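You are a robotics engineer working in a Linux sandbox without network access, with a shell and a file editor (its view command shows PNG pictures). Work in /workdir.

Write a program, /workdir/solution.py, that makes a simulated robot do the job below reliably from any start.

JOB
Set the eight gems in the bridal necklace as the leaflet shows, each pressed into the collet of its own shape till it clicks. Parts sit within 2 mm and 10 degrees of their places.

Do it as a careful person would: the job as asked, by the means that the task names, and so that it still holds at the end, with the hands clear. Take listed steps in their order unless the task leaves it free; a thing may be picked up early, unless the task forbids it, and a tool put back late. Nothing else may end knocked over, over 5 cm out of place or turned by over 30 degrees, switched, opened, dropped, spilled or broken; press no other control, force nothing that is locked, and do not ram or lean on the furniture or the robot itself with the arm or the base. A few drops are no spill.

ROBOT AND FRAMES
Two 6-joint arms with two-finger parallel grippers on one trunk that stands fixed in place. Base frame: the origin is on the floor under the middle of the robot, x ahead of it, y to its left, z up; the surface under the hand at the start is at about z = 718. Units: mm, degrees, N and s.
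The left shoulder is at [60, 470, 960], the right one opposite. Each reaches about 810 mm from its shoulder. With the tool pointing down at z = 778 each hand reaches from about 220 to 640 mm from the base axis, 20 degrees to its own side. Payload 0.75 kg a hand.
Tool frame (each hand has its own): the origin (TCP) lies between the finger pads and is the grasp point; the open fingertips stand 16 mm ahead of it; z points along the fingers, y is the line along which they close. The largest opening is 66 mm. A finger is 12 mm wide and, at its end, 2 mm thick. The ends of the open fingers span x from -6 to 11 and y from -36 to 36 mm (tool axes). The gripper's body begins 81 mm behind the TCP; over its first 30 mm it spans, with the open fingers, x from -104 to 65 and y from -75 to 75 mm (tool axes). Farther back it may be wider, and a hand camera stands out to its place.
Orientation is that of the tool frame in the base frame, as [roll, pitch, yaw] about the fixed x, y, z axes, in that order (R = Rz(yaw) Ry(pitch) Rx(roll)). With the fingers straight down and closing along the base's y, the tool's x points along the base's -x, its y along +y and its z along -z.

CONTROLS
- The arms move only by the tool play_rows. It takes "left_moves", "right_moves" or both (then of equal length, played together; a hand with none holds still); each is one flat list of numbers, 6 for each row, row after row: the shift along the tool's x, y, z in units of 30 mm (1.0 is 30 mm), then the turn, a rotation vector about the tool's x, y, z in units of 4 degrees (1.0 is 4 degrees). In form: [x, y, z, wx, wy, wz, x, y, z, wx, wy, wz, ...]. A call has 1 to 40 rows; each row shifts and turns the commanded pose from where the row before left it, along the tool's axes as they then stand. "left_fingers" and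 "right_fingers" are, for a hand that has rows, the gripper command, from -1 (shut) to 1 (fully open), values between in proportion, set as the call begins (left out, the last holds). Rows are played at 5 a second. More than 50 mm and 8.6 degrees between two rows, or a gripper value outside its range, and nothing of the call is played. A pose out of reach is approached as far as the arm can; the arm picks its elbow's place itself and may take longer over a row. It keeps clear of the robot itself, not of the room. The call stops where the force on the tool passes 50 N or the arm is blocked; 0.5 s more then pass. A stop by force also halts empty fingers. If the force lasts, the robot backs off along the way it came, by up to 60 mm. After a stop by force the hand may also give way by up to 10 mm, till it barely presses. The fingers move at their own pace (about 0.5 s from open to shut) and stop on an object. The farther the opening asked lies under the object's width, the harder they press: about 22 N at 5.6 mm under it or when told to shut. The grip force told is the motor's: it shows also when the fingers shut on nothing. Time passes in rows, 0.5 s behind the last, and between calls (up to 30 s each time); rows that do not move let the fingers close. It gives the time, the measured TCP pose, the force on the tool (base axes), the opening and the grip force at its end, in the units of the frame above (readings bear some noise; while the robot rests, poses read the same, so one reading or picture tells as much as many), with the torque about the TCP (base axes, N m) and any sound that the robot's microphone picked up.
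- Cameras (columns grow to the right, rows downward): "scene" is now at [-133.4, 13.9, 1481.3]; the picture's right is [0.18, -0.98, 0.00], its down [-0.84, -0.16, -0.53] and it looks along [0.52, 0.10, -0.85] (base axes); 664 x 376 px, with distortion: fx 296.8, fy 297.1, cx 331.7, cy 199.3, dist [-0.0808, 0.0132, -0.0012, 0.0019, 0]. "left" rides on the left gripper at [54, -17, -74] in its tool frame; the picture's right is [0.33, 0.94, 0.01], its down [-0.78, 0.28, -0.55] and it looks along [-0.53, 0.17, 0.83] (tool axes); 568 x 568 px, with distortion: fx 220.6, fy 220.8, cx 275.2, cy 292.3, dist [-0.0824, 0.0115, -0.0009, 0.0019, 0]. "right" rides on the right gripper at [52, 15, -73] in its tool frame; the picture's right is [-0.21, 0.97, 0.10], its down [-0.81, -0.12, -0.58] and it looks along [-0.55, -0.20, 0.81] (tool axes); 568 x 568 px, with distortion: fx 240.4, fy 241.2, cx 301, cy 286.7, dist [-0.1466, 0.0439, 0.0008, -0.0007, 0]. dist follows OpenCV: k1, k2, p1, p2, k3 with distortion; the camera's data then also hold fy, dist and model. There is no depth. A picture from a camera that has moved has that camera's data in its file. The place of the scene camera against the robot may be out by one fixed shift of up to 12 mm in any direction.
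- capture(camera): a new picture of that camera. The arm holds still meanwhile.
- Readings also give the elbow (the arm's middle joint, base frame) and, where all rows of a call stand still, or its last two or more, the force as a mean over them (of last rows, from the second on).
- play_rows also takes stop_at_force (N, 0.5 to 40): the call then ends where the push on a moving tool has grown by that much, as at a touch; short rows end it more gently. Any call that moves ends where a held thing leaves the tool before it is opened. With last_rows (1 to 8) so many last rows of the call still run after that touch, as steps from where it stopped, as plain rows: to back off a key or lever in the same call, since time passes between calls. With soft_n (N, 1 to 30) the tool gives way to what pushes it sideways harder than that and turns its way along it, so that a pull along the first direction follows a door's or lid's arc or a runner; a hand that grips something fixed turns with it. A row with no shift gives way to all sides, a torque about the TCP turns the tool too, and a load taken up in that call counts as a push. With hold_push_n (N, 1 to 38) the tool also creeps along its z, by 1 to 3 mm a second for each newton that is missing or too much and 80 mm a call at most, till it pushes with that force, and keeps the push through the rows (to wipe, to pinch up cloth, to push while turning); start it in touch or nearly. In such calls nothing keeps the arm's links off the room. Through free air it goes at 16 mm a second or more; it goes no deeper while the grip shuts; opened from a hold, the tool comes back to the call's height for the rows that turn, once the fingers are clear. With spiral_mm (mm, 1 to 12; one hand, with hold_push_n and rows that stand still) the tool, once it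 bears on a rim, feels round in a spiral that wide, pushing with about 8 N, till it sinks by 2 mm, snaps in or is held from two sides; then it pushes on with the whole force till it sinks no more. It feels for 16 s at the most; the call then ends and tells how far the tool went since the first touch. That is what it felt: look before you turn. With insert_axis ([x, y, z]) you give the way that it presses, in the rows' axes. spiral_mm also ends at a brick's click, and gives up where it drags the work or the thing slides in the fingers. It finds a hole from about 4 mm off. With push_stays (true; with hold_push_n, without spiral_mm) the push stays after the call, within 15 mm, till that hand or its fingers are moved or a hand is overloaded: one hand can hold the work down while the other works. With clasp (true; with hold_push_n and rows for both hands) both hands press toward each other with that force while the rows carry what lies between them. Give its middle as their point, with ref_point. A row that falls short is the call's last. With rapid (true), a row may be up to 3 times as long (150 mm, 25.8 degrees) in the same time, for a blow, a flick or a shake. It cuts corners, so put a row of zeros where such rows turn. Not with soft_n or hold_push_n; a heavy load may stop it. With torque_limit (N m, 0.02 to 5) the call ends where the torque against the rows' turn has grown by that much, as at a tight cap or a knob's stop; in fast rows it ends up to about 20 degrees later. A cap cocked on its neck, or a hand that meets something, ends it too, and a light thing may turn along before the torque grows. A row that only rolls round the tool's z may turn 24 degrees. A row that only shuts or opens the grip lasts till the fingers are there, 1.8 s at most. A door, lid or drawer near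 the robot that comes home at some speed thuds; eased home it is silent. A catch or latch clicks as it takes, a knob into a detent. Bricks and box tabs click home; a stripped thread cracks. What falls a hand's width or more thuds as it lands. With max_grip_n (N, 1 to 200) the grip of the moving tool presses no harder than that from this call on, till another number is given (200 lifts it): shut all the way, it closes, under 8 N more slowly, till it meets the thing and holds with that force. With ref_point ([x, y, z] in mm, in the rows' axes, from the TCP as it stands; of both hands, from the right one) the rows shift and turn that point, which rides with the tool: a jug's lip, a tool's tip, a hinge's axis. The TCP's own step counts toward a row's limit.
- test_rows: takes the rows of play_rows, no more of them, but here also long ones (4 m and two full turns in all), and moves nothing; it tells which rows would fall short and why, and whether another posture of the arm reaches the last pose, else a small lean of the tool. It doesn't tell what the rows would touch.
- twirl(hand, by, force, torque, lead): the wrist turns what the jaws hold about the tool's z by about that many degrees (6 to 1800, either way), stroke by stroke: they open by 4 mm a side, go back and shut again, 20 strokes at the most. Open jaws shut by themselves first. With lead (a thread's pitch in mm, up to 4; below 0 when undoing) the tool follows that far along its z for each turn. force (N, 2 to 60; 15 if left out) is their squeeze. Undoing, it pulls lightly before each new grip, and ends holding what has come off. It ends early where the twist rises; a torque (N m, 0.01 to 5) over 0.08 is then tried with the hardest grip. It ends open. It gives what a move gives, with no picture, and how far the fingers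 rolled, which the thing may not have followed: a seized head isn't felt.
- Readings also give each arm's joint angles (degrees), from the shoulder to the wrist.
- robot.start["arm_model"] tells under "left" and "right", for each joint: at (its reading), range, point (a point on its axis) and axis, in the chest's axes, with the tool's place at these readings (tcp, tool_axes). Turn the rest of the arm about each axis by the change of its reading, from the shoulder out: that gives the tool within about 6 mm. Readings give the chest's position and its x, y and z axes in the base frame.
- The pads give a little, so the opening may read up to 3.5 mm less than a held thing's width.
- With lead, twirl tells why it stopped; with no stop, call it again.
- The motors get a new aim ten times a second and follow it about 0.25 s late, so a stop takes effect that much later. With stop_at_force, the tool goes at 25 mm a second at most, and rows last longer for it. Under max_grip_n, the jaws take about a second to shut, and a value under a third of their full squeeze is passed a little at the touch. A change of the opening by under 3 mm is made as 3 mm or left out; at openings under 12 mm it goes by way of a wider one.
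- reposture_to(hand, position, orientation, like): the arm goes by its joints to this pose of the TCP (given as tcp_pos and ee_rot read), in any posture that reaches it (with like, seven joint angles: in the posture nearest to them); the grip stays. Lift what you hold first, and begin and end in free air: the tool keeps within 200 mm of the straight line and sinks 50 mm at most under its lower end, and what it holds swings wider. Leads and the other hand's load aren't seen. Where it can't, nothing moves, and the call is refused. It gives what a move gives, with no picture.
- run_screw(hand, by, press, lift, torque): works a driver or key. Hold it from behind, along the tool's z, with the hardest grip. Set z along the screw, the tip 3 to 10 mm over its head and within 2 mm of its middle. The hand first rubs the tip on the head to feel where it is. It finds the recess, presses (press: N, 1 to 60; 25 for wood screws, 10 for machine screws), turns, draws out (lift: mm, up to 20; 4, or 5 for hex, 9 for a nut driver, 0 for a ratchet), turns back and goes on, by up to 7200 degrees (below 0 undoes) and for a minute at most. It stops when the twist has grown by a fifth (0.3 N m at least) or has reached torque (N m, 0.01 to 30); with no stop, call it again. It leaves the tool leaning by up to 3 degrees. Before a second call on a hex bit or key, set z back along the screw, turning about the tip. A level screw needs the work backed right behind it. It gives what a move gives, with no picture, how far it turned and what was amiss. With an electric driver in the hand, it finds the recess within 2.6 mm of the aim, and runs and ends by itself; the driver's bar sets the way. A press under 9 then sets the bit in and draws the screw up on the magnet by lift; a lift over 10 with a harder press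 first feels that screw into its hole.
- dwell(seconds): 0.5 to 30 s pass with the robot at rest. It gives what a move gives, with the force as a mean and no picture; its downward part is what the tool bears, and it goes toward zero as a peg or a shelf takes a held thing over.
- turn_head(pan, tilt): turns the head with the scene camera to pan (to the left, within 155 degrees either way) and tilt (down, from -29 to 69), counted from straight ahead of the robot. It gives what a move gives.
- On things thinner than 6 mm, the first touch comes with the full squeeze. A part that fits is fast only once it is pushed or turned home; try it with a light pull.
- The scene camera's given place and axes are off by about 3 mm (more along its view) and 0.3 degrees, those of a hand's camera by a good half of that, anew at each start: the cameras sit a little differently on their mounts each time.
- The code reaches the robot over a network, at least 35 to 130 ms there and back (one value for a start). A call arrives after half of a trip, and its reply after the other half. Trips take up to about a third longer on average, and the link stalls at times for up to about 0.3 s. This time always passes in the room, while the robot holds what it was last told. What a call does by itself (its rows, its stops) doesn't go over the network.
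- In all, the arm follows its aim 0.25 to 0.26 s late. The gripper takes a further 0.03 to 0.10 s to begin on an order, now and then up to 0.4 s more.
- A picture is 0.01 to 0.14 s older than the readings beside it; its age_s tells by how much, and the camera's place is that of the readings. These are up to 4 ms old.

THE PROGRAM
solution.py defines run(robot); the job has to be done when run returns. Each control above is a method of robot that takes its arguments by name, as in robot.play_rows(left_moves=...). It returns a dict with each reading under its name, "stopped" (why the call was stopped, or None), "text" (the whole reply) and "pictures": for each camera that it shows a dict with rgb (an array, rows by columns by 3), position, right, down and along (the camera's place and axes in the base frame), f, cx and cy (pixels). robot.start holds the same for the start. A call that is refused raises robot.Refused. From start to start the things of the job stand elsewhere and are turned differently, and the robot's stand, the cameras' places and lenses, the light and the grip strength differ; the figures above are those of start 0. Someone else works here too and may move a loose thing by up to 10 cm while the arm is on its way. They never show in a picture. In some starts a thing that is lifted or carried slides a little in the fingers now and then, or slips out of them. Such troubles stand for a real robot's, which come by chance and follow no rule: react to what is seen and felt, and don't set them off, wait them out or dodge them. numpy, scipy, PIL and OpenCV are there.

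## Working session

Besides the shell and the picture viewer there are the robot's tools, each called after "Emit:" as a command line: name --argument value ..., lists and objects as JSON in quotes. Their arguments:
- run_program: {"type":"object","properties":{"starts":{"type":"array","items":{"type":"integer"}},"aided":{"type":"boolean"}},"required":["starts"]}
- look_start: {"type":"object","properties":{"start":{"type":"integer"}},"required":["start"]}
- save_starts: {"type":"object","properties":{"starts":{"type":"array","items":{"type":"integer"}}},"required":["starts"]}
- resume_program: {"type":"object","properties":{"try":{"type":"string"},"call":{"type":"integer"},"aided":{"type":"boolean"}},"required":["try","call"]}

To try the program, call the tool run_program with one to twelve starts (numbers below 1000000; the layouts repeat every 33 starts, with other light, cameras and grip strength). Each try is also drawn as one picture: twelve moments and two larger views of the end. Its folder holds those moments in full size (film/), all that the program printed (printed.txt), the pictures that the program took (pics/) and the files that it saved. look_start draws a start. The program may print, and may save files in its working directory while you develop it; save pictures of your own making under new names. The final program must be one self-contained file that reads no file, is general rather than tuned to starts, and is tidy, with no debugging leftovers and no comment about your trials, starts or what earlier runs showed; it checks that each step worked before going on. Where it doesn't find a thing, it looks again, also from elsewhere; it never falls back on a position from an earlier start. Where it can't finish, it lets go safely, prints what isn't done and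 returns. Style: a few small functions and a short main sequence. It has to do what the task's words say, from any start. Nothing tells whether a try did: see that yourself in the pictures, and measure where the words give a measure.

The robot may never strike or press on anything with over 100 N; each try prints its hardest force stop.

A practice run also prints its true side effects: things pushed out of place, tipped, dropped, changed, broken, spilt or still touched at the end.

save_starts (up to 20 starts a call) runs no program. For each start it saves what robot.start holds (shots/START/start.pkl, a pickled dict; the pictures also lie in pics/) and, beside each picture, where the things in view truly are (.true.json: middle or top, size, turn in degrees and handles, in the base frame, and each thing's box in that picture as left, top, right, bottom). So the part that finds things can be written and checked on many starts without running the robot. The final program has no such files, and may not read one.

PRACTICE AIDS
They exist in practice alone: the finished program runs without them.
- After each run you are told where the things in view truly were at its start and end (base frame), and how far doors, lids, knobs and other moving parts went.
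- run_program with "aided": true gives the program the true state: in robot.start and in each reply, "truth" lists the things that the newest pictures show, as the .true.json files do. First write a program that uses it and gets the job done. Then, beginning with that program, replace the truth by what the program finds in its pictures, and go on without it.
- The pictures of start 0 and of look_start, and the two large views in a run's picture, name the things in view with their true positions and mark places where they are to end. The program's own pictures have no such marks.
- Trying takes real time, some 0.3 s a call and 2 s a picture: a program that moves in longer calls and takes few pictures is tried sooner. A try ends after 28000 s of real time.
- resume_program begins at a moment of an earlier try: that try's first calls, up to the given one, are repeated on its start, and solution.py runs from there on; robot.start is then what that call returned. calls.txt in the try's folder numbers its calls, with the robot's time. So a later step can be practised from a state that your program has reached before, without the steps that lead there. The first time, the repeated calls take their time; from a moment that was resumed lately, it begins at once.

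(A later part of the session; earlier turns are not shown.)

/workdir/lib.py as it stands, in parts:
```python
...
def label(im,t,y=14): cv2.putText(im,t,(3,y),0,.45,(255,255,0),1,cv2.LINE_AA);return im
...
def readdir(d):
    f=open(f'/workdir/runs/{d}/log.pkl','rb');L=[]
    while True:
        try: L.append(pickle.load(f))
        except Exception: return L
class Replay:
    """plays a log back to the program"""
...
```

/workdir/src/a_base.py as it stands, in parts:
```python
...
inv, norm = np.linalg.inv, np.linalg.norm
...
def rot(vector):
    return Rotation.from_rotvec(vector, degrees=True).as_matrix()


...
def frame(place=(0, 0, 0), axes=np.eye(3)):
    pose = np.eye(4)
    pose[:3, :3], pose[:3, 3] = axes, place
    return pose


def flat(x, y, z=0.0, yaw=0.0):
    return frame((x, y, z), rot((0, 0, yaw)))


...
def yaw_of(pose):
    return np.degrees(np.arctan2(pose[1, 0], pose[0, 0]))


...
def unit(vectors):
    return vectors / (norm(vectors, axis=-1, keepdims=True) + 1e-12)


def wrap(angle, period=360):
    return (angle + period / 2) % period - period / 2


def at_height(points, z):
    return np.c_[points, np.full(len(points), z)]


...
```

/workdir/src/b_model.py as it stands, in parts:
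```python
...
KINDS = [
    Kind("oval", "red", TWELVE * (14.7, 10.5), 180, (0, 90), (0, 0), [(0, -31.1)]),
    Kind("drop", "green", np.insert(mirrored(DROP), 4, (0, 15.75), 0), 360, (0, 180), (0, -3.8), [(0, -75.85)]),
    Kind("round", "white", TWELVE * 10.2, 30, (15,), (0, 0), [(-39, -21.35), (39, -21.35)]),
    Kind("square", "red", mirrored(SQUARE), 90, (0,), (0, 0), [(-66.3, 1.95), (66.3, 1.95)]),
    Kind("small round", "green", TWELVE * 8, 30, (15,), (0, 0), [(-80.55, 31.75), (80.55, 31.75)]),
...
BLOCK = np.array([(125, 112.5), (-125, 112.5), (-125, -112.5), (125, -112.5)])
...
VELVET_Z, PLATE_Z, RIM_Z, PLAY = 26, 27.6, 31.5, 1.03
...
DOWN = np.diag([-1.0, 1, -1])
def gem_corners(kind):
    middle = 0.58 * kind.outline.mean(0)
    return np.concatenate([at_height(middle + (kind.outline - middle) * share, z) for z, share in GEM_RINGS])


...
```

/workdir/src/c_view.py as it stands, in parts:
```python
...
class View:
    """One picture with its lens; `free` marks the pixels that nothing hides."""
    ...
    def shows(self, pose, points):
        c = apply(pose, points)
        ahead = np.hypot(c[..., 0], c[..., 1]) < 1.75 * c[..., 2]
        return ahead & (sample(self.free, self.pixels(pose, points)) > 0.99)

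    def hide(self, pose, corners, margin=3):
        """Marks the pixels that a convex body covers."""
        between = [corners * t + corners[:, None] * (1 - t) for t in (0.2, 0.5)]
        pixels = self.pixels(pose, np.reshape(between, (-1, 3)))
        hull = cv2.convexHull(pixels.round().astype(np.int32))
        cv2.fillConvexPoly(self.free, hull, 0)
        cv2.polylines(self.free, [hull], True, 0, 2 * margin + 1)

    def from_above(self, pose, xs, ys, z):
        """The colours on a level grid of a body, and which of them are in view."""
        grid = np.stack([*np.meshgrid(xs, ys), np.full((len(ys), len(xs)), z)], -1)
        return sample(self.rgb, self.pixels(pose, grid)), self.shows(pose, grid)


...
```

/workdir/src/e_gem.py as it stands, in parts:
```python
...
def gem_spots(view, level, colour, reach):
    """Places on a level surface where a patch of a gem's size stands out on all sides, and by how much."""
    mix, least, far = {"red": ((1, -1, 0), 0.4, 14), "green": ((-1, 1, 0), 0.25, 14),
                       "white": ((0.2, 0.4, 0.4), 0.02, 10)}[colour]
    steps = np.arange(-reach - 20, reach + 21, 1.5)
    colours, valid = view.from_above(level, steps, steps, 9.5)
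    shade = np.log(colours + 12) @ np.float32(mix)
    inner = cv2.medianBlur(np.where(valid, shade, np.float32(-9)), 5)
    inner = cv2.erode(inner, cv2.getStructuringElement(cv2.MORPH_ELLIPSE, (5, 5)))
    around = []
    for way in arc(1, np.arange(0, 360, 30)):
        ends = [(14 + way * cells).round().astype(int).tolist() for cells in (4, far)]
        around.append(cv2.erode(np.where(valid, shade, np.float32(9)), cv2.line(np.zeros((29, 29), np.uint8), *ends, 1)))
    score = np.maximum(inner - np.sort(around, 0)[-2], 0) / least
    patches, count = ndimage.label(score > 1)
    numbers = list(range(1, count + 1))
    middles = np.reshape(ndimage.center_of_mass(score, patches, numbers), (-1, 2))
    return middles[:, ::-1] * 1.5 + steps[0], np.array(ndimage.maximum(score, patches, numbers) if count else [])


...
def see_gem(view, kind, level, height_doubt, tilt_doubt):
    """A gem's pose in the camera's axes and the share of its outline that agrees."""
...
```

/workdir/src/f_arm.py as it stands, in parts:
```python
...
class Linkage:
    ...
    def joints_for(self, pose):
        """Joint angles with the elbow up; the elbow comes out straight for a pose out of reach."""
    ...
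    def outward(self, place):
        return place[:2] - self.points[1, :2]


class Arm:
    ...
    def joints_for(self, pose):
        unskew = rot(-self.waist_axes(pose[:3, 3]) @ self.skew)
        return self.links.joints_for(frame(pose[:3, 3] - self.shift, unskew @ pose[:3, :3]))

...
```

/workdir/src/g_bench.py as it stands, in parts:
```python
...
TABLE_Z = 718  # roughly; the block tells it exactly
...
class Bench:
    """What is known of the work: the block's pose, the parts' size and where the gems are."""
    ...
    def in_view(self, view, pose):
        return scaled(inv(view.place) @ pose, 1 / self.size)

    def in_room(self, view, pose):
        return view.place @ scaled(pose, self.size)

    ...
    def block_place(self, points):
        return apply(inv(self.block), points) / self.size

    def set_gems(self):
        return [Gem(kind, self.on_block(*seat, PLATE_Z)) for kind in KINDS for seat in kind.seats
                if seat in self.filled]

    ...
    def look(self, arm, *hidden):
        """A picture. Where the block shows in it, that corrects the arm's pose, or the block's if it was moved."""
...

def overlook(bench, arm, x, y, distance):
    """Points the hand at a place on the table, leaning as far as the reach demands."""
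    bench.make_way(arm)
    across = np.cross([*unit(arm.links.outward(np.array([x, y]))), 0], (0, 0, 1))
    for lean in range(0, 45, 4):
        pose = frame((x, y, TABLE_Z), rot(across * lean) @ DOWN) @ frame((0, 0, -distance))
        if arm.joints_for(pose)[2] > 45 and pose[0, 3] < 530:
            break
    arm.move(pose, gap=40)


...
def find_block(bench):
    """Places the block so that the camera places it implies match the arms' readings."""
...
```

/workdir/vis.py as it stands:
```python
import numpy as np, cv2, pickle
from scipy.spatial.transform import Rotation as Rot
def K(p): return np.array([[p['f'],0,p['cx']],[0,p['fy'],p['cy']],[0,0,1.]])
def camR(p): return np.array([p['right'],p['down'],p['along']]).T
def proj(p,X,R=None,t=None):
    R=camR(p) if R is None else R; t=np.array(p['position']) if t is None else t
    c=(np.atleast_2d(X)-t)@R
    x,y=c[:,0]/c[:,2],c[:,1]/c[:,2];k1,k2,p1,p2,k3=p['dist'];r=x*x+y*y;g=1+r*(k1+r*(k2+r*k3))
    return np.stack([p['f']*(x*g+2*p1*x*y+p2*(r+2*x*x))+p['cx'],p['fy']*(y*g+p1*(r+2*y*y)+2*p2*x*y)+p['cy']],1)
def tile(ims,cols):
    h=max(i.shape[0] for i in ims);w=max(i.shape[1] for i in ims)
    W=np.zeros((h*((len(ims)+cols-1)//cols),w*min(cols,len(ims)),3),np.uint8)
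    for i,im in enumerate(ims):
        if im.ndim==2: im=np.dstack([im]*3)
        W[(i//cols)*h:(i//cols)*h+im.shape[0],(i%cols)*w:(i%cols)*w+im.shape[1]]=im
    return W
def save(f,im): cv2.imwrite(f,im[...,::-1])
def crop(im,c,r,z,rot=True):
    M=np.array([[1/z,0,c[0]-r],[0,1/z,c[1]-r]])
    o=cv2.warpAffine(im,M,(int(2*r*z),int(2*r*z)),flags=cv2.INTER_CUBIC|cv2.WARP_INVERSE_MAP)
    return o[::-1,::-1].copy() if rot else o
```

View /workdir/pics/m1.png

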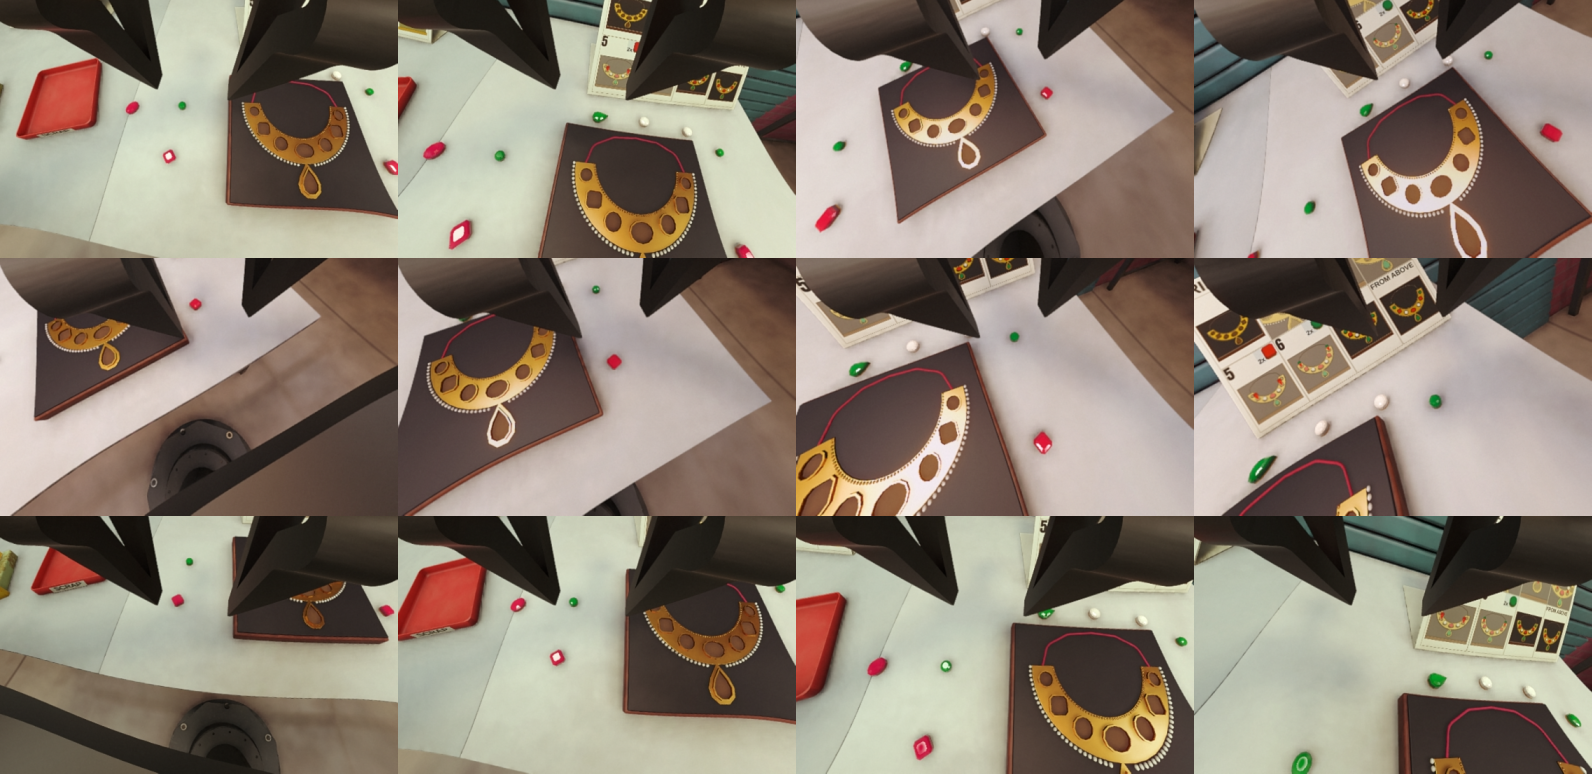

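```bash
cd /workdir && export OMP_NUM_THREADS=1 && python - <<'E'
s=open('src/g_bench.py').read()
s=s.replace('''    for lean in range(0, 45, 4):
        pose = frame((x, y, TABLE_Z), rot(across * lean) @ DOWN) @ frame((0, 0, -distance))
        if arm.joints_for(pose)[2] > 45 and pose[0, 3] < 530:
            break
''','''    for back in range(0, 400, 10):
        pose = frame((x, y, TABLE_Z + distance) - back * out, rot(across * min(back / 3, 30)) @ DOWN)
        if arm.joints_for(pose)[2] > 50:
            break
''').replace('''    across = np.cross([*unit(arm.links.outward(np.array([x, y]))), 0], (0, 0, 1))
''','''    out = np.r_[unit(arm.links.outward(np.array([x, y]))), 0]
    across = np.cross(out, (0, 0, 1))
''').replace('x, y, distance)','x, y, height)').replace('TABLE_Z + distance','TABLE_Z + height')
s+='''def gems_in(bench, view, middle, reach, colours=("red", "green", "white")):
    """What a picture shows near a place: for each spot, how well and how each kind fits it."""
    for gem in bench.set_gems():
        view.hide(bench.in_view(view, gem.pose), gem_corners(gem.kind))
    free, spots = view.free.copy(), []
    for height in (VELVET_Z, 0):
        level = flat(*middle[:2], bench.block[2, 3] + height * bench.size)
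        if not height:
            view.hide(bench.in_view(view, bench.block), np.r_[at_height(BLOCK, 0), at_height(BLOCK, VELVET_Z - 3)], 1)
        for colour in colours:
            for place in gem_spots(view, bench.in_view(view, level), colour, reach):
                pose = level @ flat(*place * bench.size)
                on_block = np.all(abs(bench.block_place(pose[:3, 3])[:2]) < BLOCK[0])
                if on_block == bool(height) and norm(place) < reach:
                    spots.append((colour, bench.in_view(view, pose)))
    view.free = free
    return [{kind.name: see_gem(view, kind, level, 1 if view.has_block else 8, 1)
             for kind in KINDS if kind.colour == colour} for colour, level in spots]


def survey(bench, turn=0):
    """Maps the loose gems from views round the block; each turn has other viewpoints."""
    groups = []
    for arm, sign in zip(bench.arms, (1, -1)):
        for ahead in (50, 140, -40, -130):
            x, y = bench.block[:2, 3] + (ahead + (0, 30, -30)[turn % 3], sign * (160, 90, 240)[turn % 3])
            overlook(bench, arm, x, y, 210)
            collect(bench, bench.look(arm), groups)
    choose(bench, groups)


def collect(bench, view, groups):
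    for fits in gems_in(bench, view, bench.block[:3, 3], 480):
        fits = {name: (agreeing, bench.in_room(view, pose), view.focal[0] / norm(pose[:3, 3]))
                for name, (pose, agreeing) in fits.items()}
        name = max(fits, key=lambda name: fits[name][0])
        near = [group for group in groups
                if name in group[0] and norm(group[0][name][1][:2, 3] - fits[name][1][:2, 3]) < 16]
        if fits[name][0] > 0.5:
            near[0].append(fits) if near else groups.append([fits])


'''
open('src/g_bench.py','w').write(s)
s=open('src/e_gem.py').read()
s=s.replace('''    numbers = list(range(1, count + 1))
    middles = np.reshape(ndimage.center_of_mass(score, patches, numbers), (-1, 2))
    return middles[:, ::-1] * 1.5 + steps[0], np.array(ndimage.maximum(score, patches, numbers) if count else [])
''','''    middles = np.reshape(ndimage.center_of_mass(score, patches, list(range(1, count + 1))), (-1, 2))
    return middles[:, ::-1] * 1.5 + steps[0]
''').replace(', and by how much."""','."""')
open('src/e_gem.py','w').write(s)
E
cat > t22.py <<'E'
from lib import *
def overlook(bench,arm,*a):
    r=arm.robot
    while r.L[r.n+1][0]!='capture':
        r.n+=1
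    arm.reply=r.L[r.n][2]
for d in sys.argv[1:]:
    R=Replay(d);b=Bench(R);find_block(b);groups=[];t=time.time()
    for arm in b.arms[::-1]:
        for i in range(4):
            overlook(b,arm);collect(b,b.look(arm),groups)
    print(d,time.time()-t)
    T={(t['name'],tuple(t['centre'])):t for n,k,r in R.L for t in r.get('truth',[]) if 'gem' in t['name']}.values()
    for g in groups:
        n0=list(g[0])[0];p=g[0][n0][1][:2,3];t=min(T,key=lambda t:norm(p-t['centre'][:2]));ok=norm(p-t['centre'][:2])<20
        nm=t['name'][:-4] if ok else n0;k=[k for k in KINDS if k.name==nm][0]
        print(nm if ok else 'FALSE '+n0,p.round(),' | '.join('/'.join(f'{f[n][0]:.2f}' for n in sorted(f,key=lambda n:n!=nm))+f" {f[nm][2]:.1f} {(f[nm][1][:2,3]-t['centre'][:2]).round().astype(int)} {wrap(yaw_of(f[nm][1])-t['yaw'],k.repeat):.0f}" for f in g))
E
python t22.py 014_start113 014_start116
```

```text
014_start113 25.284027814865112
FALSE round [362. -47.] 0.56 0.8 [-51 173] 13 | 0.56 0.8 [-51 173] 12 | 0.55 0.8 [-50 178] -3
FALSE round [415. -32.] 0.58 0.7 [  2 188] -6 | 0.53 0.9 [  0 178] 5 | 0.52 0.8 [  0 183] -10
FALSE round [422.   0.] 0.61 0.7 [-173  -38] 8 | 0.61 0.8 [-171  -38] 12 | 0.61 0.9 [-176  -34] 3 | 0.56 0.9 [-175  -34] -11 | 0.53 0.9 [-174  -34] -12 | 0.55 0.9 [-174  -34] -14
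FALSE round [464.  41.] 0.53 0.6 [-131    3] -13 | 0.92 0.9 [-122   11] 14
FALSE oval [ 822. -250.] 0.59/0.55 0.4 [216 -87] 12 | 0.48/0.52 0.5 [ 209 -108] 32
square [ 409. -216.] 1.00/0.66 0.8 [-4  4] 1 | 1.00/0.53 0.9 [-3  4] 1 | 0.89/0.48 0.9 [-3  4] -0 | 0.89/0.80 0.5 [-13  -4] -1
small round [ 555. -234.] 1.00/0.30 0.6 [-6  6] 0 | 1.00/0.27 0.7 [-5  5] 10 | 1.00/0.31 0.8 [-5  5] 9 | 1.00/0.19 0.9 [-1 10] -6 | 1.00/0.30 0.5 [-4  3] -7 | 0.92/0.30 0.5 [-5  3] -2 | 1.00/0.24 0.5 [ 4 -3] -5 | 1.00/0.61 0.5 [ 3 -1] 8 | 1.00/0.24 0.5 [2 1] 7 | 0.93/0.23 0.5 [ 4 -1] 7
FALSE round [ 251. -499.] 0.53 0.6 [-162 -279] 14
FALSE round [ 626. -459.] 0.51 0.5 [  56 -221] -9
FALSE round [ 783. -384.] 0.53 0.4 [ 213 -146] -11 | 0.67 0.4 [ 218 -133] 3
FALSE round [ 197. -381.] 0.55 0.7 [-216 -161] -5
FALSE round [ 211. -305.] 0.55 0.8 [-202  -85] -4
FALSE round [ 801. -307.] 0.52 0.4 [231 -69] 3 | 0.52 0.6 [239 -62] 2 | 0.59 0.6 [234 -55] -6
FALSE round [ 799. -268.] 0.56 0.4 [ 193 -105] 12 | 0.56 0.5 [ 180 -112] -11 | 0.53 0.6 [198 -95] -13 | 0.53 0.6 [ 193 -120] -13 | 0.67 0.4 [ 192 -109] 6 | 0.70 0.4 [ 191 -107] -8 | 0.69 0.4 [ 189 -105] -9 | 0.72 0.4 [ 188 -103] -2
FALSE round [ 754. -257.] 0.53 0.4 [148 -94] 12 | 0.58 0.6 [ 149 -103] 9
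FALSE round [ 853. -256.] 0.67 0.4 [247 -93] -13 | 0.56 0.5 [233 -95] -13
FALSE round [ 239. -237.] 0.55 0.9 [-174  -17] 9
FALSE round [ 193. -169.] 0.58 0.9 [-220   51] 12
FALSE round [ 453. -108.] 0.61 0.9 [ 40 112] 3 | 0.61 0.7 [ 43 114] 6
FALSE round [475.  56.] 0.55 0.7 [-120   18] 3 | 0.53 0.7 [-120   18] -15
FALSE oval [ 815. -192.] 0.51/0.58 0.5 [209 -29] 50
FALSE round [ 776. -342.] 0.53 0.5 [ 206 -104] 8
FALSE round [ 754. -339.] 0.56 0.5 [ 184 -101] 14
FALSE round [ 750. -279.] 0.53 0.5 [180 -41] 8 | 0.52 0.5 [180 -40] -5 | 0.55 0.6 [190 -49] -8
FALSE round [ 833. -258.] 0.64 0.4 [227 -95] -4
FALSE round [ 845. -207.] 0.61 0.4 [239 -44] -4 | 0.61 0.4 [239 -44] -1 | 0.64 0.5 [226 -46] 9 | 0.55 0.5 [236 -37] -8
FALSE round [ 822. -199.] 0.51 0.5 [216 -36] -14 | 0.53 0.5 [216 -36] -14
drop [590.  42.] 0.55/0.44 0.7 [-5  4] -1 | 1.00/0.39 0.8 [ 6 -3] -2
FALSE round [ 814. -335.] 0.53 0.5 [244 -97] 9
FALSE round [ 784. -261.] 0.52 0.6 [178 -98] -9
FALSE round [ 806. -234.] 0.55 0.6 [200 -71] -6
FALSE round [ 785. -229.] 0.52 0.6 [179 -66] -6
FALSE round [ 793. -198.] 0.52 0.6 [187 -35] -6
FALSE round [692.  38.] 0.68 0.6 [97  0] 8 | 0.55 0.6 [95 14] -1
FALSE drop [561.  21.] 0.53/0.75 0.7 [-34 -17] -70
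FALSE oval [750.  99.] 0.42/0.52 0.5 [155  61] 3 | 0.45/0.53 0.5 [155  62] 7 | 0.52/0.53 0.5 [156  62] 25
FALSE drop [588.  61.] 0.84/0.69 0.6 [-7 23] 3
FALSE round [ 839. -228.] 0.56 0.6 [233 -65] -9
FALSE round [ 900. -192.] 0.55 0.5 [294 -29] 4 | 0.52 0.5 [299 -29] -8
round [ 608. -146.] 0.67 0.8 [ 2 17] 1 | 0.56 0.6 [-6  3] 12
FALSE round [831. -52.] 0.55 0.5 [223   6] -7
FALSE round [710. -43.] 0.55 0.6 [102  15] -10 | 0.52 0.6 [102  24] -1
FALSE round [688.  79.] 0.62 0.6 [93 41] 9
FALSE round [707.  62.] 0.58 0.6 [112  24] -12
FALSE round [728.  85.] 0.55 0.5 [133  47] 10 | 0.55 0.5 [133  48] 10
FALSE round [874. 129.] 0.56 0.4 [279  91] -3
FALSE round [895. 146.] 0.56 0.4 [300 108] -1
square [381. 184.] 1.00/0.64 0.8 [ 0 -9] 1 | 1.00/0.59 0.8 [-4 -2] -0 | 1.00/0.53 0.8 [-4 -2] -0 | 1.00/0.58 0.8 [-4 -2] -0 | 1.00/0.41 0.8 [-5 -2] 0
small round [477. 178.] 1.00/0.33 0.6 [11 -9] 15
FALSE round [198. -16.] 0.55 0.8 [-178 -207] -14
FALSE round [204.  43.] 0.52 0.9 [-172 -148] 4
FALSE round [179. 216.] 0.53 0.8 [-197   25] 13
FALSE round [430. -79.] 0.62 0.8 [ 17 141] 3
FALSE round [441.  33.] 0.73 0.9 [-154   -5] -13 | 0.55 0.9 [-150   -4] 1
oval [444. 293.] 0.94/0.62 0.7 [-6 -2] -0 | 0.97/0.38 0.8 [-6 -1] -2
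small round [465. 193.] 0.88/0.36 0.8 [-5  0] -1
FALSE round [410. 439.] 0.66 0.6 [-40 144] -3
FALSE round [495.  82.] 0.53 0.9 [-100   44] 11
FALSE oval [775. -52.] 0.48/0.62 0.5 [167   6] 18 | 0.48/0.61 0.5 [167   6] 18 | 0.50/0.62 0.5 [167   6] 18
FALSE round [ 739. -445.] 0.56 0.3 [ 169 -207] -8
FALSE round [ 747. -153.] 0.55 0.5 [141  10] -13 | 0.52 0.5 [140  11] -13
round [ 613. -171.] 0.70 0.5 [ 7 -8] -7
FALSE round [ 760. -127.] 0.52 0.5 [154  36] -13 | 0.61 0.5 [148  38] 3 | 0.58 0.5 [148  40] -5
FALSE round [789. -97.] 0.53 0.5 [181 -39] -9 | 0.52 0.5 [181 -39] -9
FALSE round [765. -82.] 0.52 0.5 [157 -24] -9 | 0.52 0.5 [157 -24] -10 | 0.52 0.5 [157 -24] -12 | 0.52 0.5 [146 -16] 0
round [616. -67.] 0.70 0.6 [ 8 -9] 1
FALSE round [742.   1.] 0.56 0.6 [134  59] -3
014_start116 25.70068645477295
oval [318. 180.] 0.95/0.64 0.5 [-2  1] 3 | 1.00/0.50 0.7 [-2 -1] 4 | 0.84/0.48 0.7 [-3 -1] 2
small round [ 492. -207.] 1.00/0.31 0.5 [ 6 -1] 13 | 1.00/0.38 0.6 [4 0] 2 | 0.92/0.34 0.7 [4 0] 6 | 1.00/0.38 0.8 [4 0] 2
small round [ 605. -132.] 1.00/0.38 0.4 [8 1] 1 | 1.00/0.42 0.6 [4 1] -13 | 1.00/0.56 0.7 [4 2] 7 | 0.94/0.45 0.7 [4 2] -6 | 0.75/0.44 0.4 [5 0] 12 | 0.84/0.39 0.5 [4 0] 14 | 0.95/0.42 0.4 [ 12 -11] -4
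FALSE round [ 304. -428.] 0.59 0.5 [ -95 -132] -14 | 0.64 0.5 [ -95 -132] -5
FALSE round [ 346. -402.] 0.65 0.5 [-90 -73] 4
FALSE round [ 663. -335.] 0.62 0.4 [ 172 -124] -8 | 0.64 0.4 [ 172 -124] 0
FALSE round [ 615. -329.] 0.53 0.4 [ 124 -118] -1 | 0.59 0.4 [ 119 -115] -2 | 0.58 0.4 [ 119 -115] -3 | 0.61 0.4 [ 118 -114] 2 | 0.52 0.4 [ 117 -114] 14
FALSE round [ 740. -332.] 0.52 0.3 [ 146 -200] -10
FALSE round [ 602. -314.] 0.72 0.4 [ 111 -103] -14
FALSE round [ 747. -291.] 0.55 0.3 [ 153 -159] 13 | 0.55 0.3 [ 153 -158] 7 | 0.59 0.3 [ 150 -169] 2 | 0.56 0.3 [ 149 -165] -6
FALSE round [ 627. -289.] 0.55 0.4 [136 -78] -7 | 0.53 0.4 [136 -78] -8
FALSE round [ 701. -277.] 0.55 0.4 [ 107 -145] -6 | 0.53 0.4 [ 106 -144] 6
FALSE round [ 650. -274.] 0.69 0.4 [  56 -142] -12
FALSE round [ 308. -274.] 0.52 0.6 [-91  22] -8
FALSE round [ 239. -272.] 0.55 0.7 [-160   24] -9 | 0.58 0.7 [-160   24] -9
FALSE round [ 272. -276.] 0.61 0.6 [-127   20] -9
FALSE round [ 152. -273.] 0.55 0.7 [-247   23] -2 | 0.53 0.7 [-247   23] -1
FALSE round [ 639. -259.] 0.53 0.4 [  45 -127] -10
FALSE round [ 794. -266.] 0.53 0.3 [ 200 -134] 12 | 0.61 0.3 [ 200 -132] 5 | 0.58 0.3 [ 199 -131] 5 | 0.58 0.3 [ 196 -127] -13 | 0.52 0.3 [ 195 -126] 6 | 0.61 0.3 [ 197 -124] -11
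FALSE round [ 221. -247.] 0.56 0.7 [-178   49] -3
FALSE round [ 260. -199.] 0.72 0.7 [-139   97] 9
FALSE round [ 792. -189.] 0.53 0.3 [198 -57] -6 | 0.67 0.4 [191 -50] -10 | 0.69 0.4 [191 -50] -10
FALSE round [ 233. -158.] 0.72 0.7 [-166  138] -13
FALSE round [ 182. -132.] 0.52 0.7 [-217  164] 9
FALSE round [ 198. -111.] 0.52 0.7 [-201  185] -1 | 0.53 0.7 [-201  185] -1
FALSE oval [450. 110.] 0.44/0.53 0.6 [130 -69] -81
FALSE round [353. -50.] 0.58 0.8 [-138  161] -11 | 0.72 0.6 [-133  165] -7
FALSE round [404. -19.] 0.55 0.7 [-87 192] 7
FALSE round [430. -20.] 0.58 0.7 [-164  112] -0 | 0.58 0.7 [-163  116] 7 | 0.61 0.5 [-173  119] 10
FALSE round [398.   6.] 0.53 0.7 [  78 -173] -7 | 0.59 0.6 [  76 -168] 10 | 0.52 0.6 [  80 -167] 0 | 0.56 0.6 [  80 -169] -0
FALSE round [443.   8.] 0.53 0.7 [-151  140] -11
FALSE round [423.  28.] 0.62 0.7 [ 103 -151] 1 | 0.55 0.7 [ 102 -151] 1 | 0.69 0.7 [ 102 -151] -14 | 0.64 0.7 [ 103 -151] 2 | 0.62 0.7 [ 102 -151] 6 | 0.66 0.7 [ 102 -151] 6 | 0.67 0.7 [ 102 -151] -14 | 0.56 0.6 [ 103 -151] -8 | 0.58 0.7 [ 106 -136] 13
FALSE round [383.  46.] 0.56 0.7 [  63 -133] 8 | 0.52 0.6 [  60 -131] -8 | 0.52 0.7 [  73 -135] -11
FALSE round [414.  56.] 0.58 0.7 [  94 -123] 3 | 0.55 0.7 [  96 -133] 13 | 0.56 0.7 [  96 -133] 12
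FALSE round [407. 110.] 0.59 0.6 [ 87 -69] 3 | 0.61 0.6 [ 87 -69] -12
FALSE round [450. 133.] 0.56 0.6 [130 -46] 11 | 0.53 0.6 [130 -46] 4
square [ 404. -299.] 1.00/0.66 0.6 [ 5 -3] 1 | 1.00/0.62 0.6 [ 5 -3] -0 | 0.97/0.59 0.7 [ 5 -1] 3 | 0.95/0.66 0.7 [ 5 -1] 3 | 0.98/0.66 0.7 [ 5 -1] 4
drop [ 442. -331.] 1.00/0.47 0.6 [ 6 -2] 2 | 0.95/0.41 0.6 [ 6 -2] 3 | 0.95/0.41 0.6 [ 6 -2] 3
FALSE round [ 384. -427.] 0.58 0.5 [-52 -98] 15
FALSE round [ 325. -387.] 0.56 0.6 [-74 -91] 3
FALSE round [ 241. -369.] 0.53 0.6 [-158  -73] 2
FALSE round [ 257. -323.] 0.53 0.6 [-142  -27] -3
FALSE round [ 701. -320.] 0.52 0.4 [ 107 -188] -10 | 0.52 0.4 [ 107 -188] -10
FALSE round [ 719. -284.] 0.53 0.4 [ 125 -152] -4
FALSE round [ 774. -252.] 0.53 0.4 [ 180 -120] -5
FALSE round [ 835. -152.] 0.61 0.4 [241 -20] -11 | 0.53 0.3 [240 -32] -12
FALSE round [ 227. -123.] 0.55 0.7 [-172  173] -6 | 0.60 0.7 [-172  173] -6
FALSE round [461. -30.] 0.58 0.8 [-133  102] 2 | 0.69 0.8 [-131  108] -6 | 0.70 0.8 [-131  108] -6
FALSE round [494. -22.] 0.81 0.8 [-100  110] 4 | 0.58 0.8 [-99 114] -6 | 0.58 0.8 [-99 114] -5 | 0.59 0.8 [-100  111] -3 | 0.56 0.8 [-100  111] 12 | 0.56 0.8 [-100  111] 12 | 0.55 0.8 [-98 113] -3 | 0.55 0.8 [-98 113] -3 | 0.58 0.5 [-93 108] -6 | 0.58 0.5 [-93 108] -6 | 0.53 0.6 [-115  115] -5 | 0.70 0.6 [-108  116] -0 | 0.52 0.6 [-97 118] -15
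FALSE round [ 461. -423.] 0.56 0.5 [ 25 -94] -14 | 0.55 0.5 [ 25 -94] -8
FALSE round [ 505. -394.] 0.55 0.5 [ 69 -65] 7
FALSE round [ 546. -369.] 0.56 0.6 [110 -40] -1 | 0.52 0.6 [109 -40] -10 | 0.56 0.6 [122 -31] 6
FALSE round [ 722. -232.] 0.53 0.5 [ 128 -100] 9 | 0.53 0.5 [ 128 -100] 8 | 0.52 0.3 [ 123 -110] -0 | 0.52 0.3 [ 139 -109] 4 | 0.55 0.3 [ 128 -103] -3
FALSE round [ 738. -210.] 0.52 0.5 [144 -78] 11 | 0.52 0.6 [156 -70] -2
FALSE round [ 768. -207.] 0.52 0.5 [174 -75] -10 | 0.56 0.3 [170 -84] -2 | 0.52 0.3 [169 -82] 12
FALSE round [477. -38.] 0.51 0.8 [-117   94] -4
FALSE round [505.  -7.] 0.53 0.7 [-89 125] 1 | 0.53 0.6 [-92 126] -13
FALSE round [531. -10.] 0.52 0.7 [-63 122] 15 | 0.52 0.7 [-58 129] 4
FALSE round [ 524. -416.] 0.53 0.6 [ 88 -87] -9
FALSE round [ 588. -375.] 0.69 0.6 [152 -46] 0 | 0.70 0.6 [152 -46] -8
FALSE round [ 633. -379.] 0.53 0.6 [197 -50] -0
FALSE round [ 609. -361.] 0.61 0.6 [173 -32] -10 | 0.56 0.6 [173 -32] 11
FALSE round [ 646. -338.] 0.55 0.6 [ 155 -127] -5
FALSE round [ 807. -165.] 0.56 0.5 [213 -33] 6 | 0.58 0.5 [213 -32] -14 | 0.66 0.5 [213 -33] 11
FALSE round [ 858. -146.] 0.59 0.5 [264 -14] -2 | 0.59 0.5 [264 -14] -0
FALSE round [749. 121.] 0.62 0.4 [155 253] 10 | 0.62 0.4 [155 253] 10
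FALSE round [745. 144.] 0.55 0.4 [151 276] -1 | 0.60 0.4 [145 286] 0 | 0.56 0.4 [145 287] 0
FALSE round [764. 139.] 0.67 0.4 [170 271] 0 | 0.72 0.4 [170 271] 2
FALSE round [690. 173.] 0.61 0.4 [ 96 305] -4 | 0.55 0.6 [105 307] -13
FALSE round [715. 251.] 0.53 0.4 [395  72] 1
FALSE round [392. -98.] 0.52 0.5 [-99 113] -6
FALSE round [382. -82.] 0.61 0.5 [-109  129] -14 | 0.53 0.5 [-115  138] 13
FALSE round [385.  -7.] 0.52 0.6 [  65 -186] -6
FALSE round [304.  32.] 0.53 0.7 [ -16 -147] -8 | 0.55 0.7 [ -16 -146] -8
FALSE round [283.  63.] 0.55 0.7 [ -37 -116] -6 | 0.55 0.7 [ -37 -116] 0
FALSE round [372.  69.] 0.57 0.6 [  52 -110] 1 | 0.55 0.7 [  53 -110] 10 | 0.52 0.7 [  53 -110] 10
square [185. 291.] 1.00/0.45 0.7 [-4 -2] 1 | 1.00/0.41 0.7 [-4 -2] 2 | 1.00/0.45 0.7 [-4 -2] 1
FALSE round [130. 135.] 0.52 0.7 [-67 -28] -12
round [195. 161.] 1.00 0.7 [-2 -2] 1
FALSE round [742. 175.] 0.54 0.3 [148 307] -10
FALSE round [792. 184.] 0.55 0.3 [198 316] 14
FALSE round [778. 210.] 0.62 0.3 [184 342] -6
FALSE round [664. 219.] 0.53 0.4 [344  40] -6 | 0.53 0.4 [344  40] -6
FALSE round [707. 209.] 0.66 0.4 [113 341] -12
FALSE round [602. 233.] 0.58 0.4 [282  54] 6 | 0.56 0.5 [274  54] 3
FALSE round [694. 238.] 0.64 0.4 [374  59] 0
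FALSE round [148. 236.] 0.53 0.7 [-41 -56] 14
FALSE round [633. 261.] 0.58 0.4 [313  82] -3 | 0.62 0.4 [313  82] -4 | 0.52 0.6 [319  68] 8
round [304. 270.] 0.61 0.6 [-2  0] -15 | 0.73 0.7 [-4  0] 1
FALSE round [673. 272.] 0.52 0.4 [353  93] 3 | 0.53 0.6 [349 103] 0
FALSE round [639. 285.] 0.53 0.4 [333  15] -6
FALSE round [715. 285.] 0.58 0.3 [395 106] -4 | 0.61 0.3 [396 107] -4
FALSE round [741. 294.] 0.53 0.3 [435  24] -12
FALSE round [203. 320.] 0.59 0.6 [14 28] -10
FALSE round [216. 420.] 0.55 0.5 [ 27 128] -4
FALSE round [295. 444.] 0.55 0.5 [-11 174] -12
FALSE round [299. 479.] 0.66 0.5 [ -7 209] -12 | 0.55 0.5 [-16 206] 12 | 0.56 0.5 [-16 206] 12 | 0.55 0.5 [-16 206] 12
FALSE round [461.   6.] 0.61 0.6 [-133  138] -4 | 0.58 0.6 [-135  148] 9
FALSE round [462.  58.] 0.53 0.6 [ 142 -121] -14
FALSE round [448. 102.] 0.58 0.7 [128 -77] -5 | 0.56 0.8 [131 -73] 9 | 0.56 0.8 [128 -67] -13
FALSE round [391. 141.] 0.53 0.7 [ 71 -38] 14 | 0.53 0.7 [ 71 -38] 14 | 0.55 0.7 [ 71 -38] 14 | 0.53 0.8 [ 77 -43] 12 | 0.52 0.8 [ 82 -39] -1
FALSE round [409. 152.] 0.52 0.7 [ 89 -27] -13 | 0.55 0.7 [ 89 -27] -12 | 0.55 0.7 [ 89 -27] -12 | 0.58 0.7 [ 89 -27] -13 | 0.53 0.8 [ 94 -31] 4 | 0.56 0.8 [ 94 -31] -4 | 0.56 0.8 [ 94 -31] 4
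FALSE round [ 669. -258.] 0.56 0.3 [  75 -126] 1
FALSE round [635. 175.] 0.52 0.5 [ 41 307] 1
FALSE round [326. 387.] 0.52 0.6 [ 20 117] -11
FALSE round [295. 410.] 0.56 0.5 [-11 140] 2 | 0.55 0.5 [-11 140] 2
FALSE round [276. 466.] 0.55 0.5 [ 87 174] 2
FALSE round [449.  78.] 0.55 0.7 [ 129 -101] -6
FALSE round [377. 127.] 0.52 0.8 [ 57 -52] 4
FALSE oval [684. 211.] 0.39/0.52 0.5 [ 90 343] 58
FALSE oval [659. 242.] 0.42/0.52 0.5 [339  63] 6 | 0.42/0.55 0.5 [343  67] -48 | 0.52/0.41 0.6 [345  73] 87
FALSE round [718. 153.] 0.81 0.5 [124 285] -1
FALSE round [715. 187.] 0.56 0.5 [121 319] -9 | 0.53 0.5 [121 319] -9
FALSE round [809. 203.] 0.62 0.4 [215 335] -7 | 0.61 0.4 [215 335] -7
FALSE round [637. 219.] 0.52 0.6 [317  40] 11 | 0.61 0.6 [309  48] -9
FALSE round [842. 219.] 0.53 0.4 [248 351] 12
FALSE round [534.  37.] 0.52 0.7 [-60 169] 3
FALSE oval [705. 188.] 0.55/0.55 0.5 [111 320] -67
FALSE round [ 770. -296.] 0.62 0.3 [ 176 -164] 2 | 0.62 0.3 [ 176 -165] 2 | 0.62 0.3 [ 182 -153] 6 | 0.64 0.3 [ 182 -153] 6
FALSE round [ 757. -277.] 0.62 0.3 [ 163 -145] 11
FALSE round [ 726. -258.] 0.55 0.3 [ 132 -126] -10 | 0.62 0.3 [ 140 -123] -4 | 0.66 0.3 [ 139 -122] -4
FALSE round [ 808. -256.] 0.62 0.3 [ 214 -124] 7
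FALSE round [ 698. -254.] 0.52 0.3 [ 104 -122] 2
FALSE round [ 685. -196.] 0.53 0.4 [ 91 -64] -11
FALSE round [ 850. -179.] 0.69 0.3 [256 -47] 4 | 0.69 0.3 [253 -45] 4 | 0.67 0.3 [253 -45] 4 | 0.67 0.3 [254 -46] 4 | 0.73 0.3 [253 -44] 2
FALSE round [885. -84.] 0.64 0.3 [291  48] 13 | 0.62 0.3 [290  49] 12
FALSE round [788. -54.] 0.55 0.4 [194  78] -6
FALSE round [838. -51.] 0.52 0.4 [244  81] 11 | 0.52 0.4 [243  82] 11 | 0.54 0.4 [244  82] -6
FALSE round [855. -61.] 0.61 0.4 [261  71] 10 | 0.57 0.4 [262  70] -13 | 0.61 0.4 [259  73] 10
FALSE round [758. -11.] 0.55 0.4 [164 121] -1 | 0.56 0.4 [164 121] -1 | 0.58 0.5 [159 125] 5
FALSE round [751.  13.] 0.55 0.5 [157 145] 3
FALSE round [793.  32.] 0.71 0.4 [199 164] 6
FALSE round [700. 129.] 0.67 0.6 [106 261] -11
FALSE round [693. 198.] 0.52 0.6 [ 99 330] -15
FALSE round [663. 255.] 0.56 0.6 [343  76] -4 | 0.56 0.6 [343  76] -1 | 0.58 0.6 [343  76] -2
FALSE round [628. 306.] 0.66 0.6 [322  36] 5 | 0.61 0.6 [321  36] -9
```

```bash
cd /workdir && export OMP_NUM_THREADS=1 && cat > t23.py <<'E'
from lib import *
ims=[]
for d in sorted(glob.glob('runs/01[34]_*')):
    L=readdir(d[5:]);m=0
    for n,k,r in L:
        if n!='capture': continue
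        v=View(r['pictures'][k['camera']])
        for t in r['truth']:
            if t['name']=='round gem' and 'box' in t and norm(v.read[:3,3]-t['centre'])<430 and m<7:
                b=t['box'];ims.append(label(crop(r['pictures'][k['camera']]['rgb'],((b[0]+b[2])/2,(b[1]+b[3])/2),20,3.5),d[-3:]));m+=1
save('pics/m1.png',tile(ims,10))
E
python t23.py
```

```text
Traceback (most recent call last):
  File "/workdir/t23.py", line 11, in <module>
    save('pics/m1.png',tile(ims,10))
                       ~~~~^^^^^^^^
  File "/workdir/vis.py", line 11, in tile
    h=max(i.shape[0] for i in ims);w=max(i.shape[1] for i in ims)
ValueError: max() iterable argument is empty
```

View /workdir/pics/m1.png

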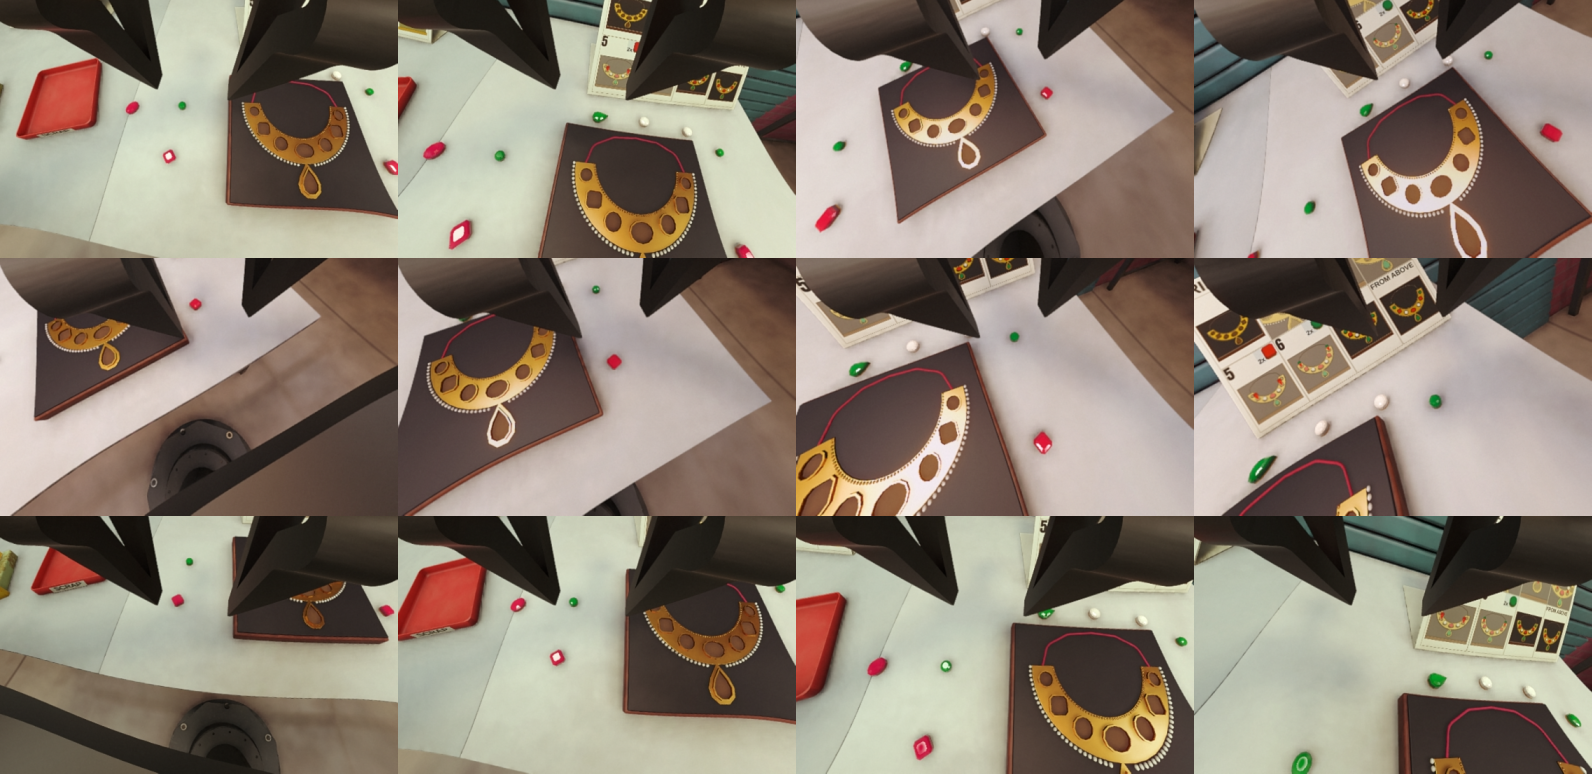

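```bash
cd /workdir && export OMP_NUM_THREADS=1 && cat >> lib.py <<'E'
def survey_views(d):
    """bench and localised views of a logged survey"""
    def skip(bench,arm,*a):
        r=arm.robot
        while r.L[r.n+1][0]!='capture': r.n+=1
        arm.reply=r.L[r.n][2]
    g=find_block.__globals__;old=g['overlook'];g['overlook']=skip
    R=Replay(d);b=Bench(R);find_block(b);g['overlook']=old;V=[];R.n=0
    while True:
        nx=[k['camera'] for n,k,r in R.L[R.n+1:] if n=='capture']
        if not nx or len(V)==12: break
        arm=b.arms[nx[0]=='right'];skip(b,arm);V.append(b.look(arm))
    T=list({(t['name'],tuple(t['centre'])):t for n,k,r in R.L[:R.n+1] for t in r.get('truth',[]) if 'gem' in t['name']}.values())
    return b,V,T
E
cat > t23.py <<'E'
from lib import *
ims=[]
for d in sorted(glob.glob('runs/014_*')):
    b,V,T=survey_views(d[5:])
    for t in T:
        if t['name']!='round gem': continue
        for v in V:
            lev=b.in_view(v,flat(*t['centre'][:2],b.block[2,3]))
            if v.shows(lev,np.array([[0,0,9.]]))[0] and norm(lev[:3,3])<480:
                s=np.arange(-30,30,.45);c,ok=v.from_above(lev,s,s,9.5)
                ims.append(label(np.clip(c*(.6+.4*ok[...,None]),0,255).astype(np.uint8),f'{d[-3:]} {v.n} {norm(lev[:3,3]):.0f}'))
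save('pics/m2.png',tile(ims,10))
E
python t23.py
```

```text
(no output)
```

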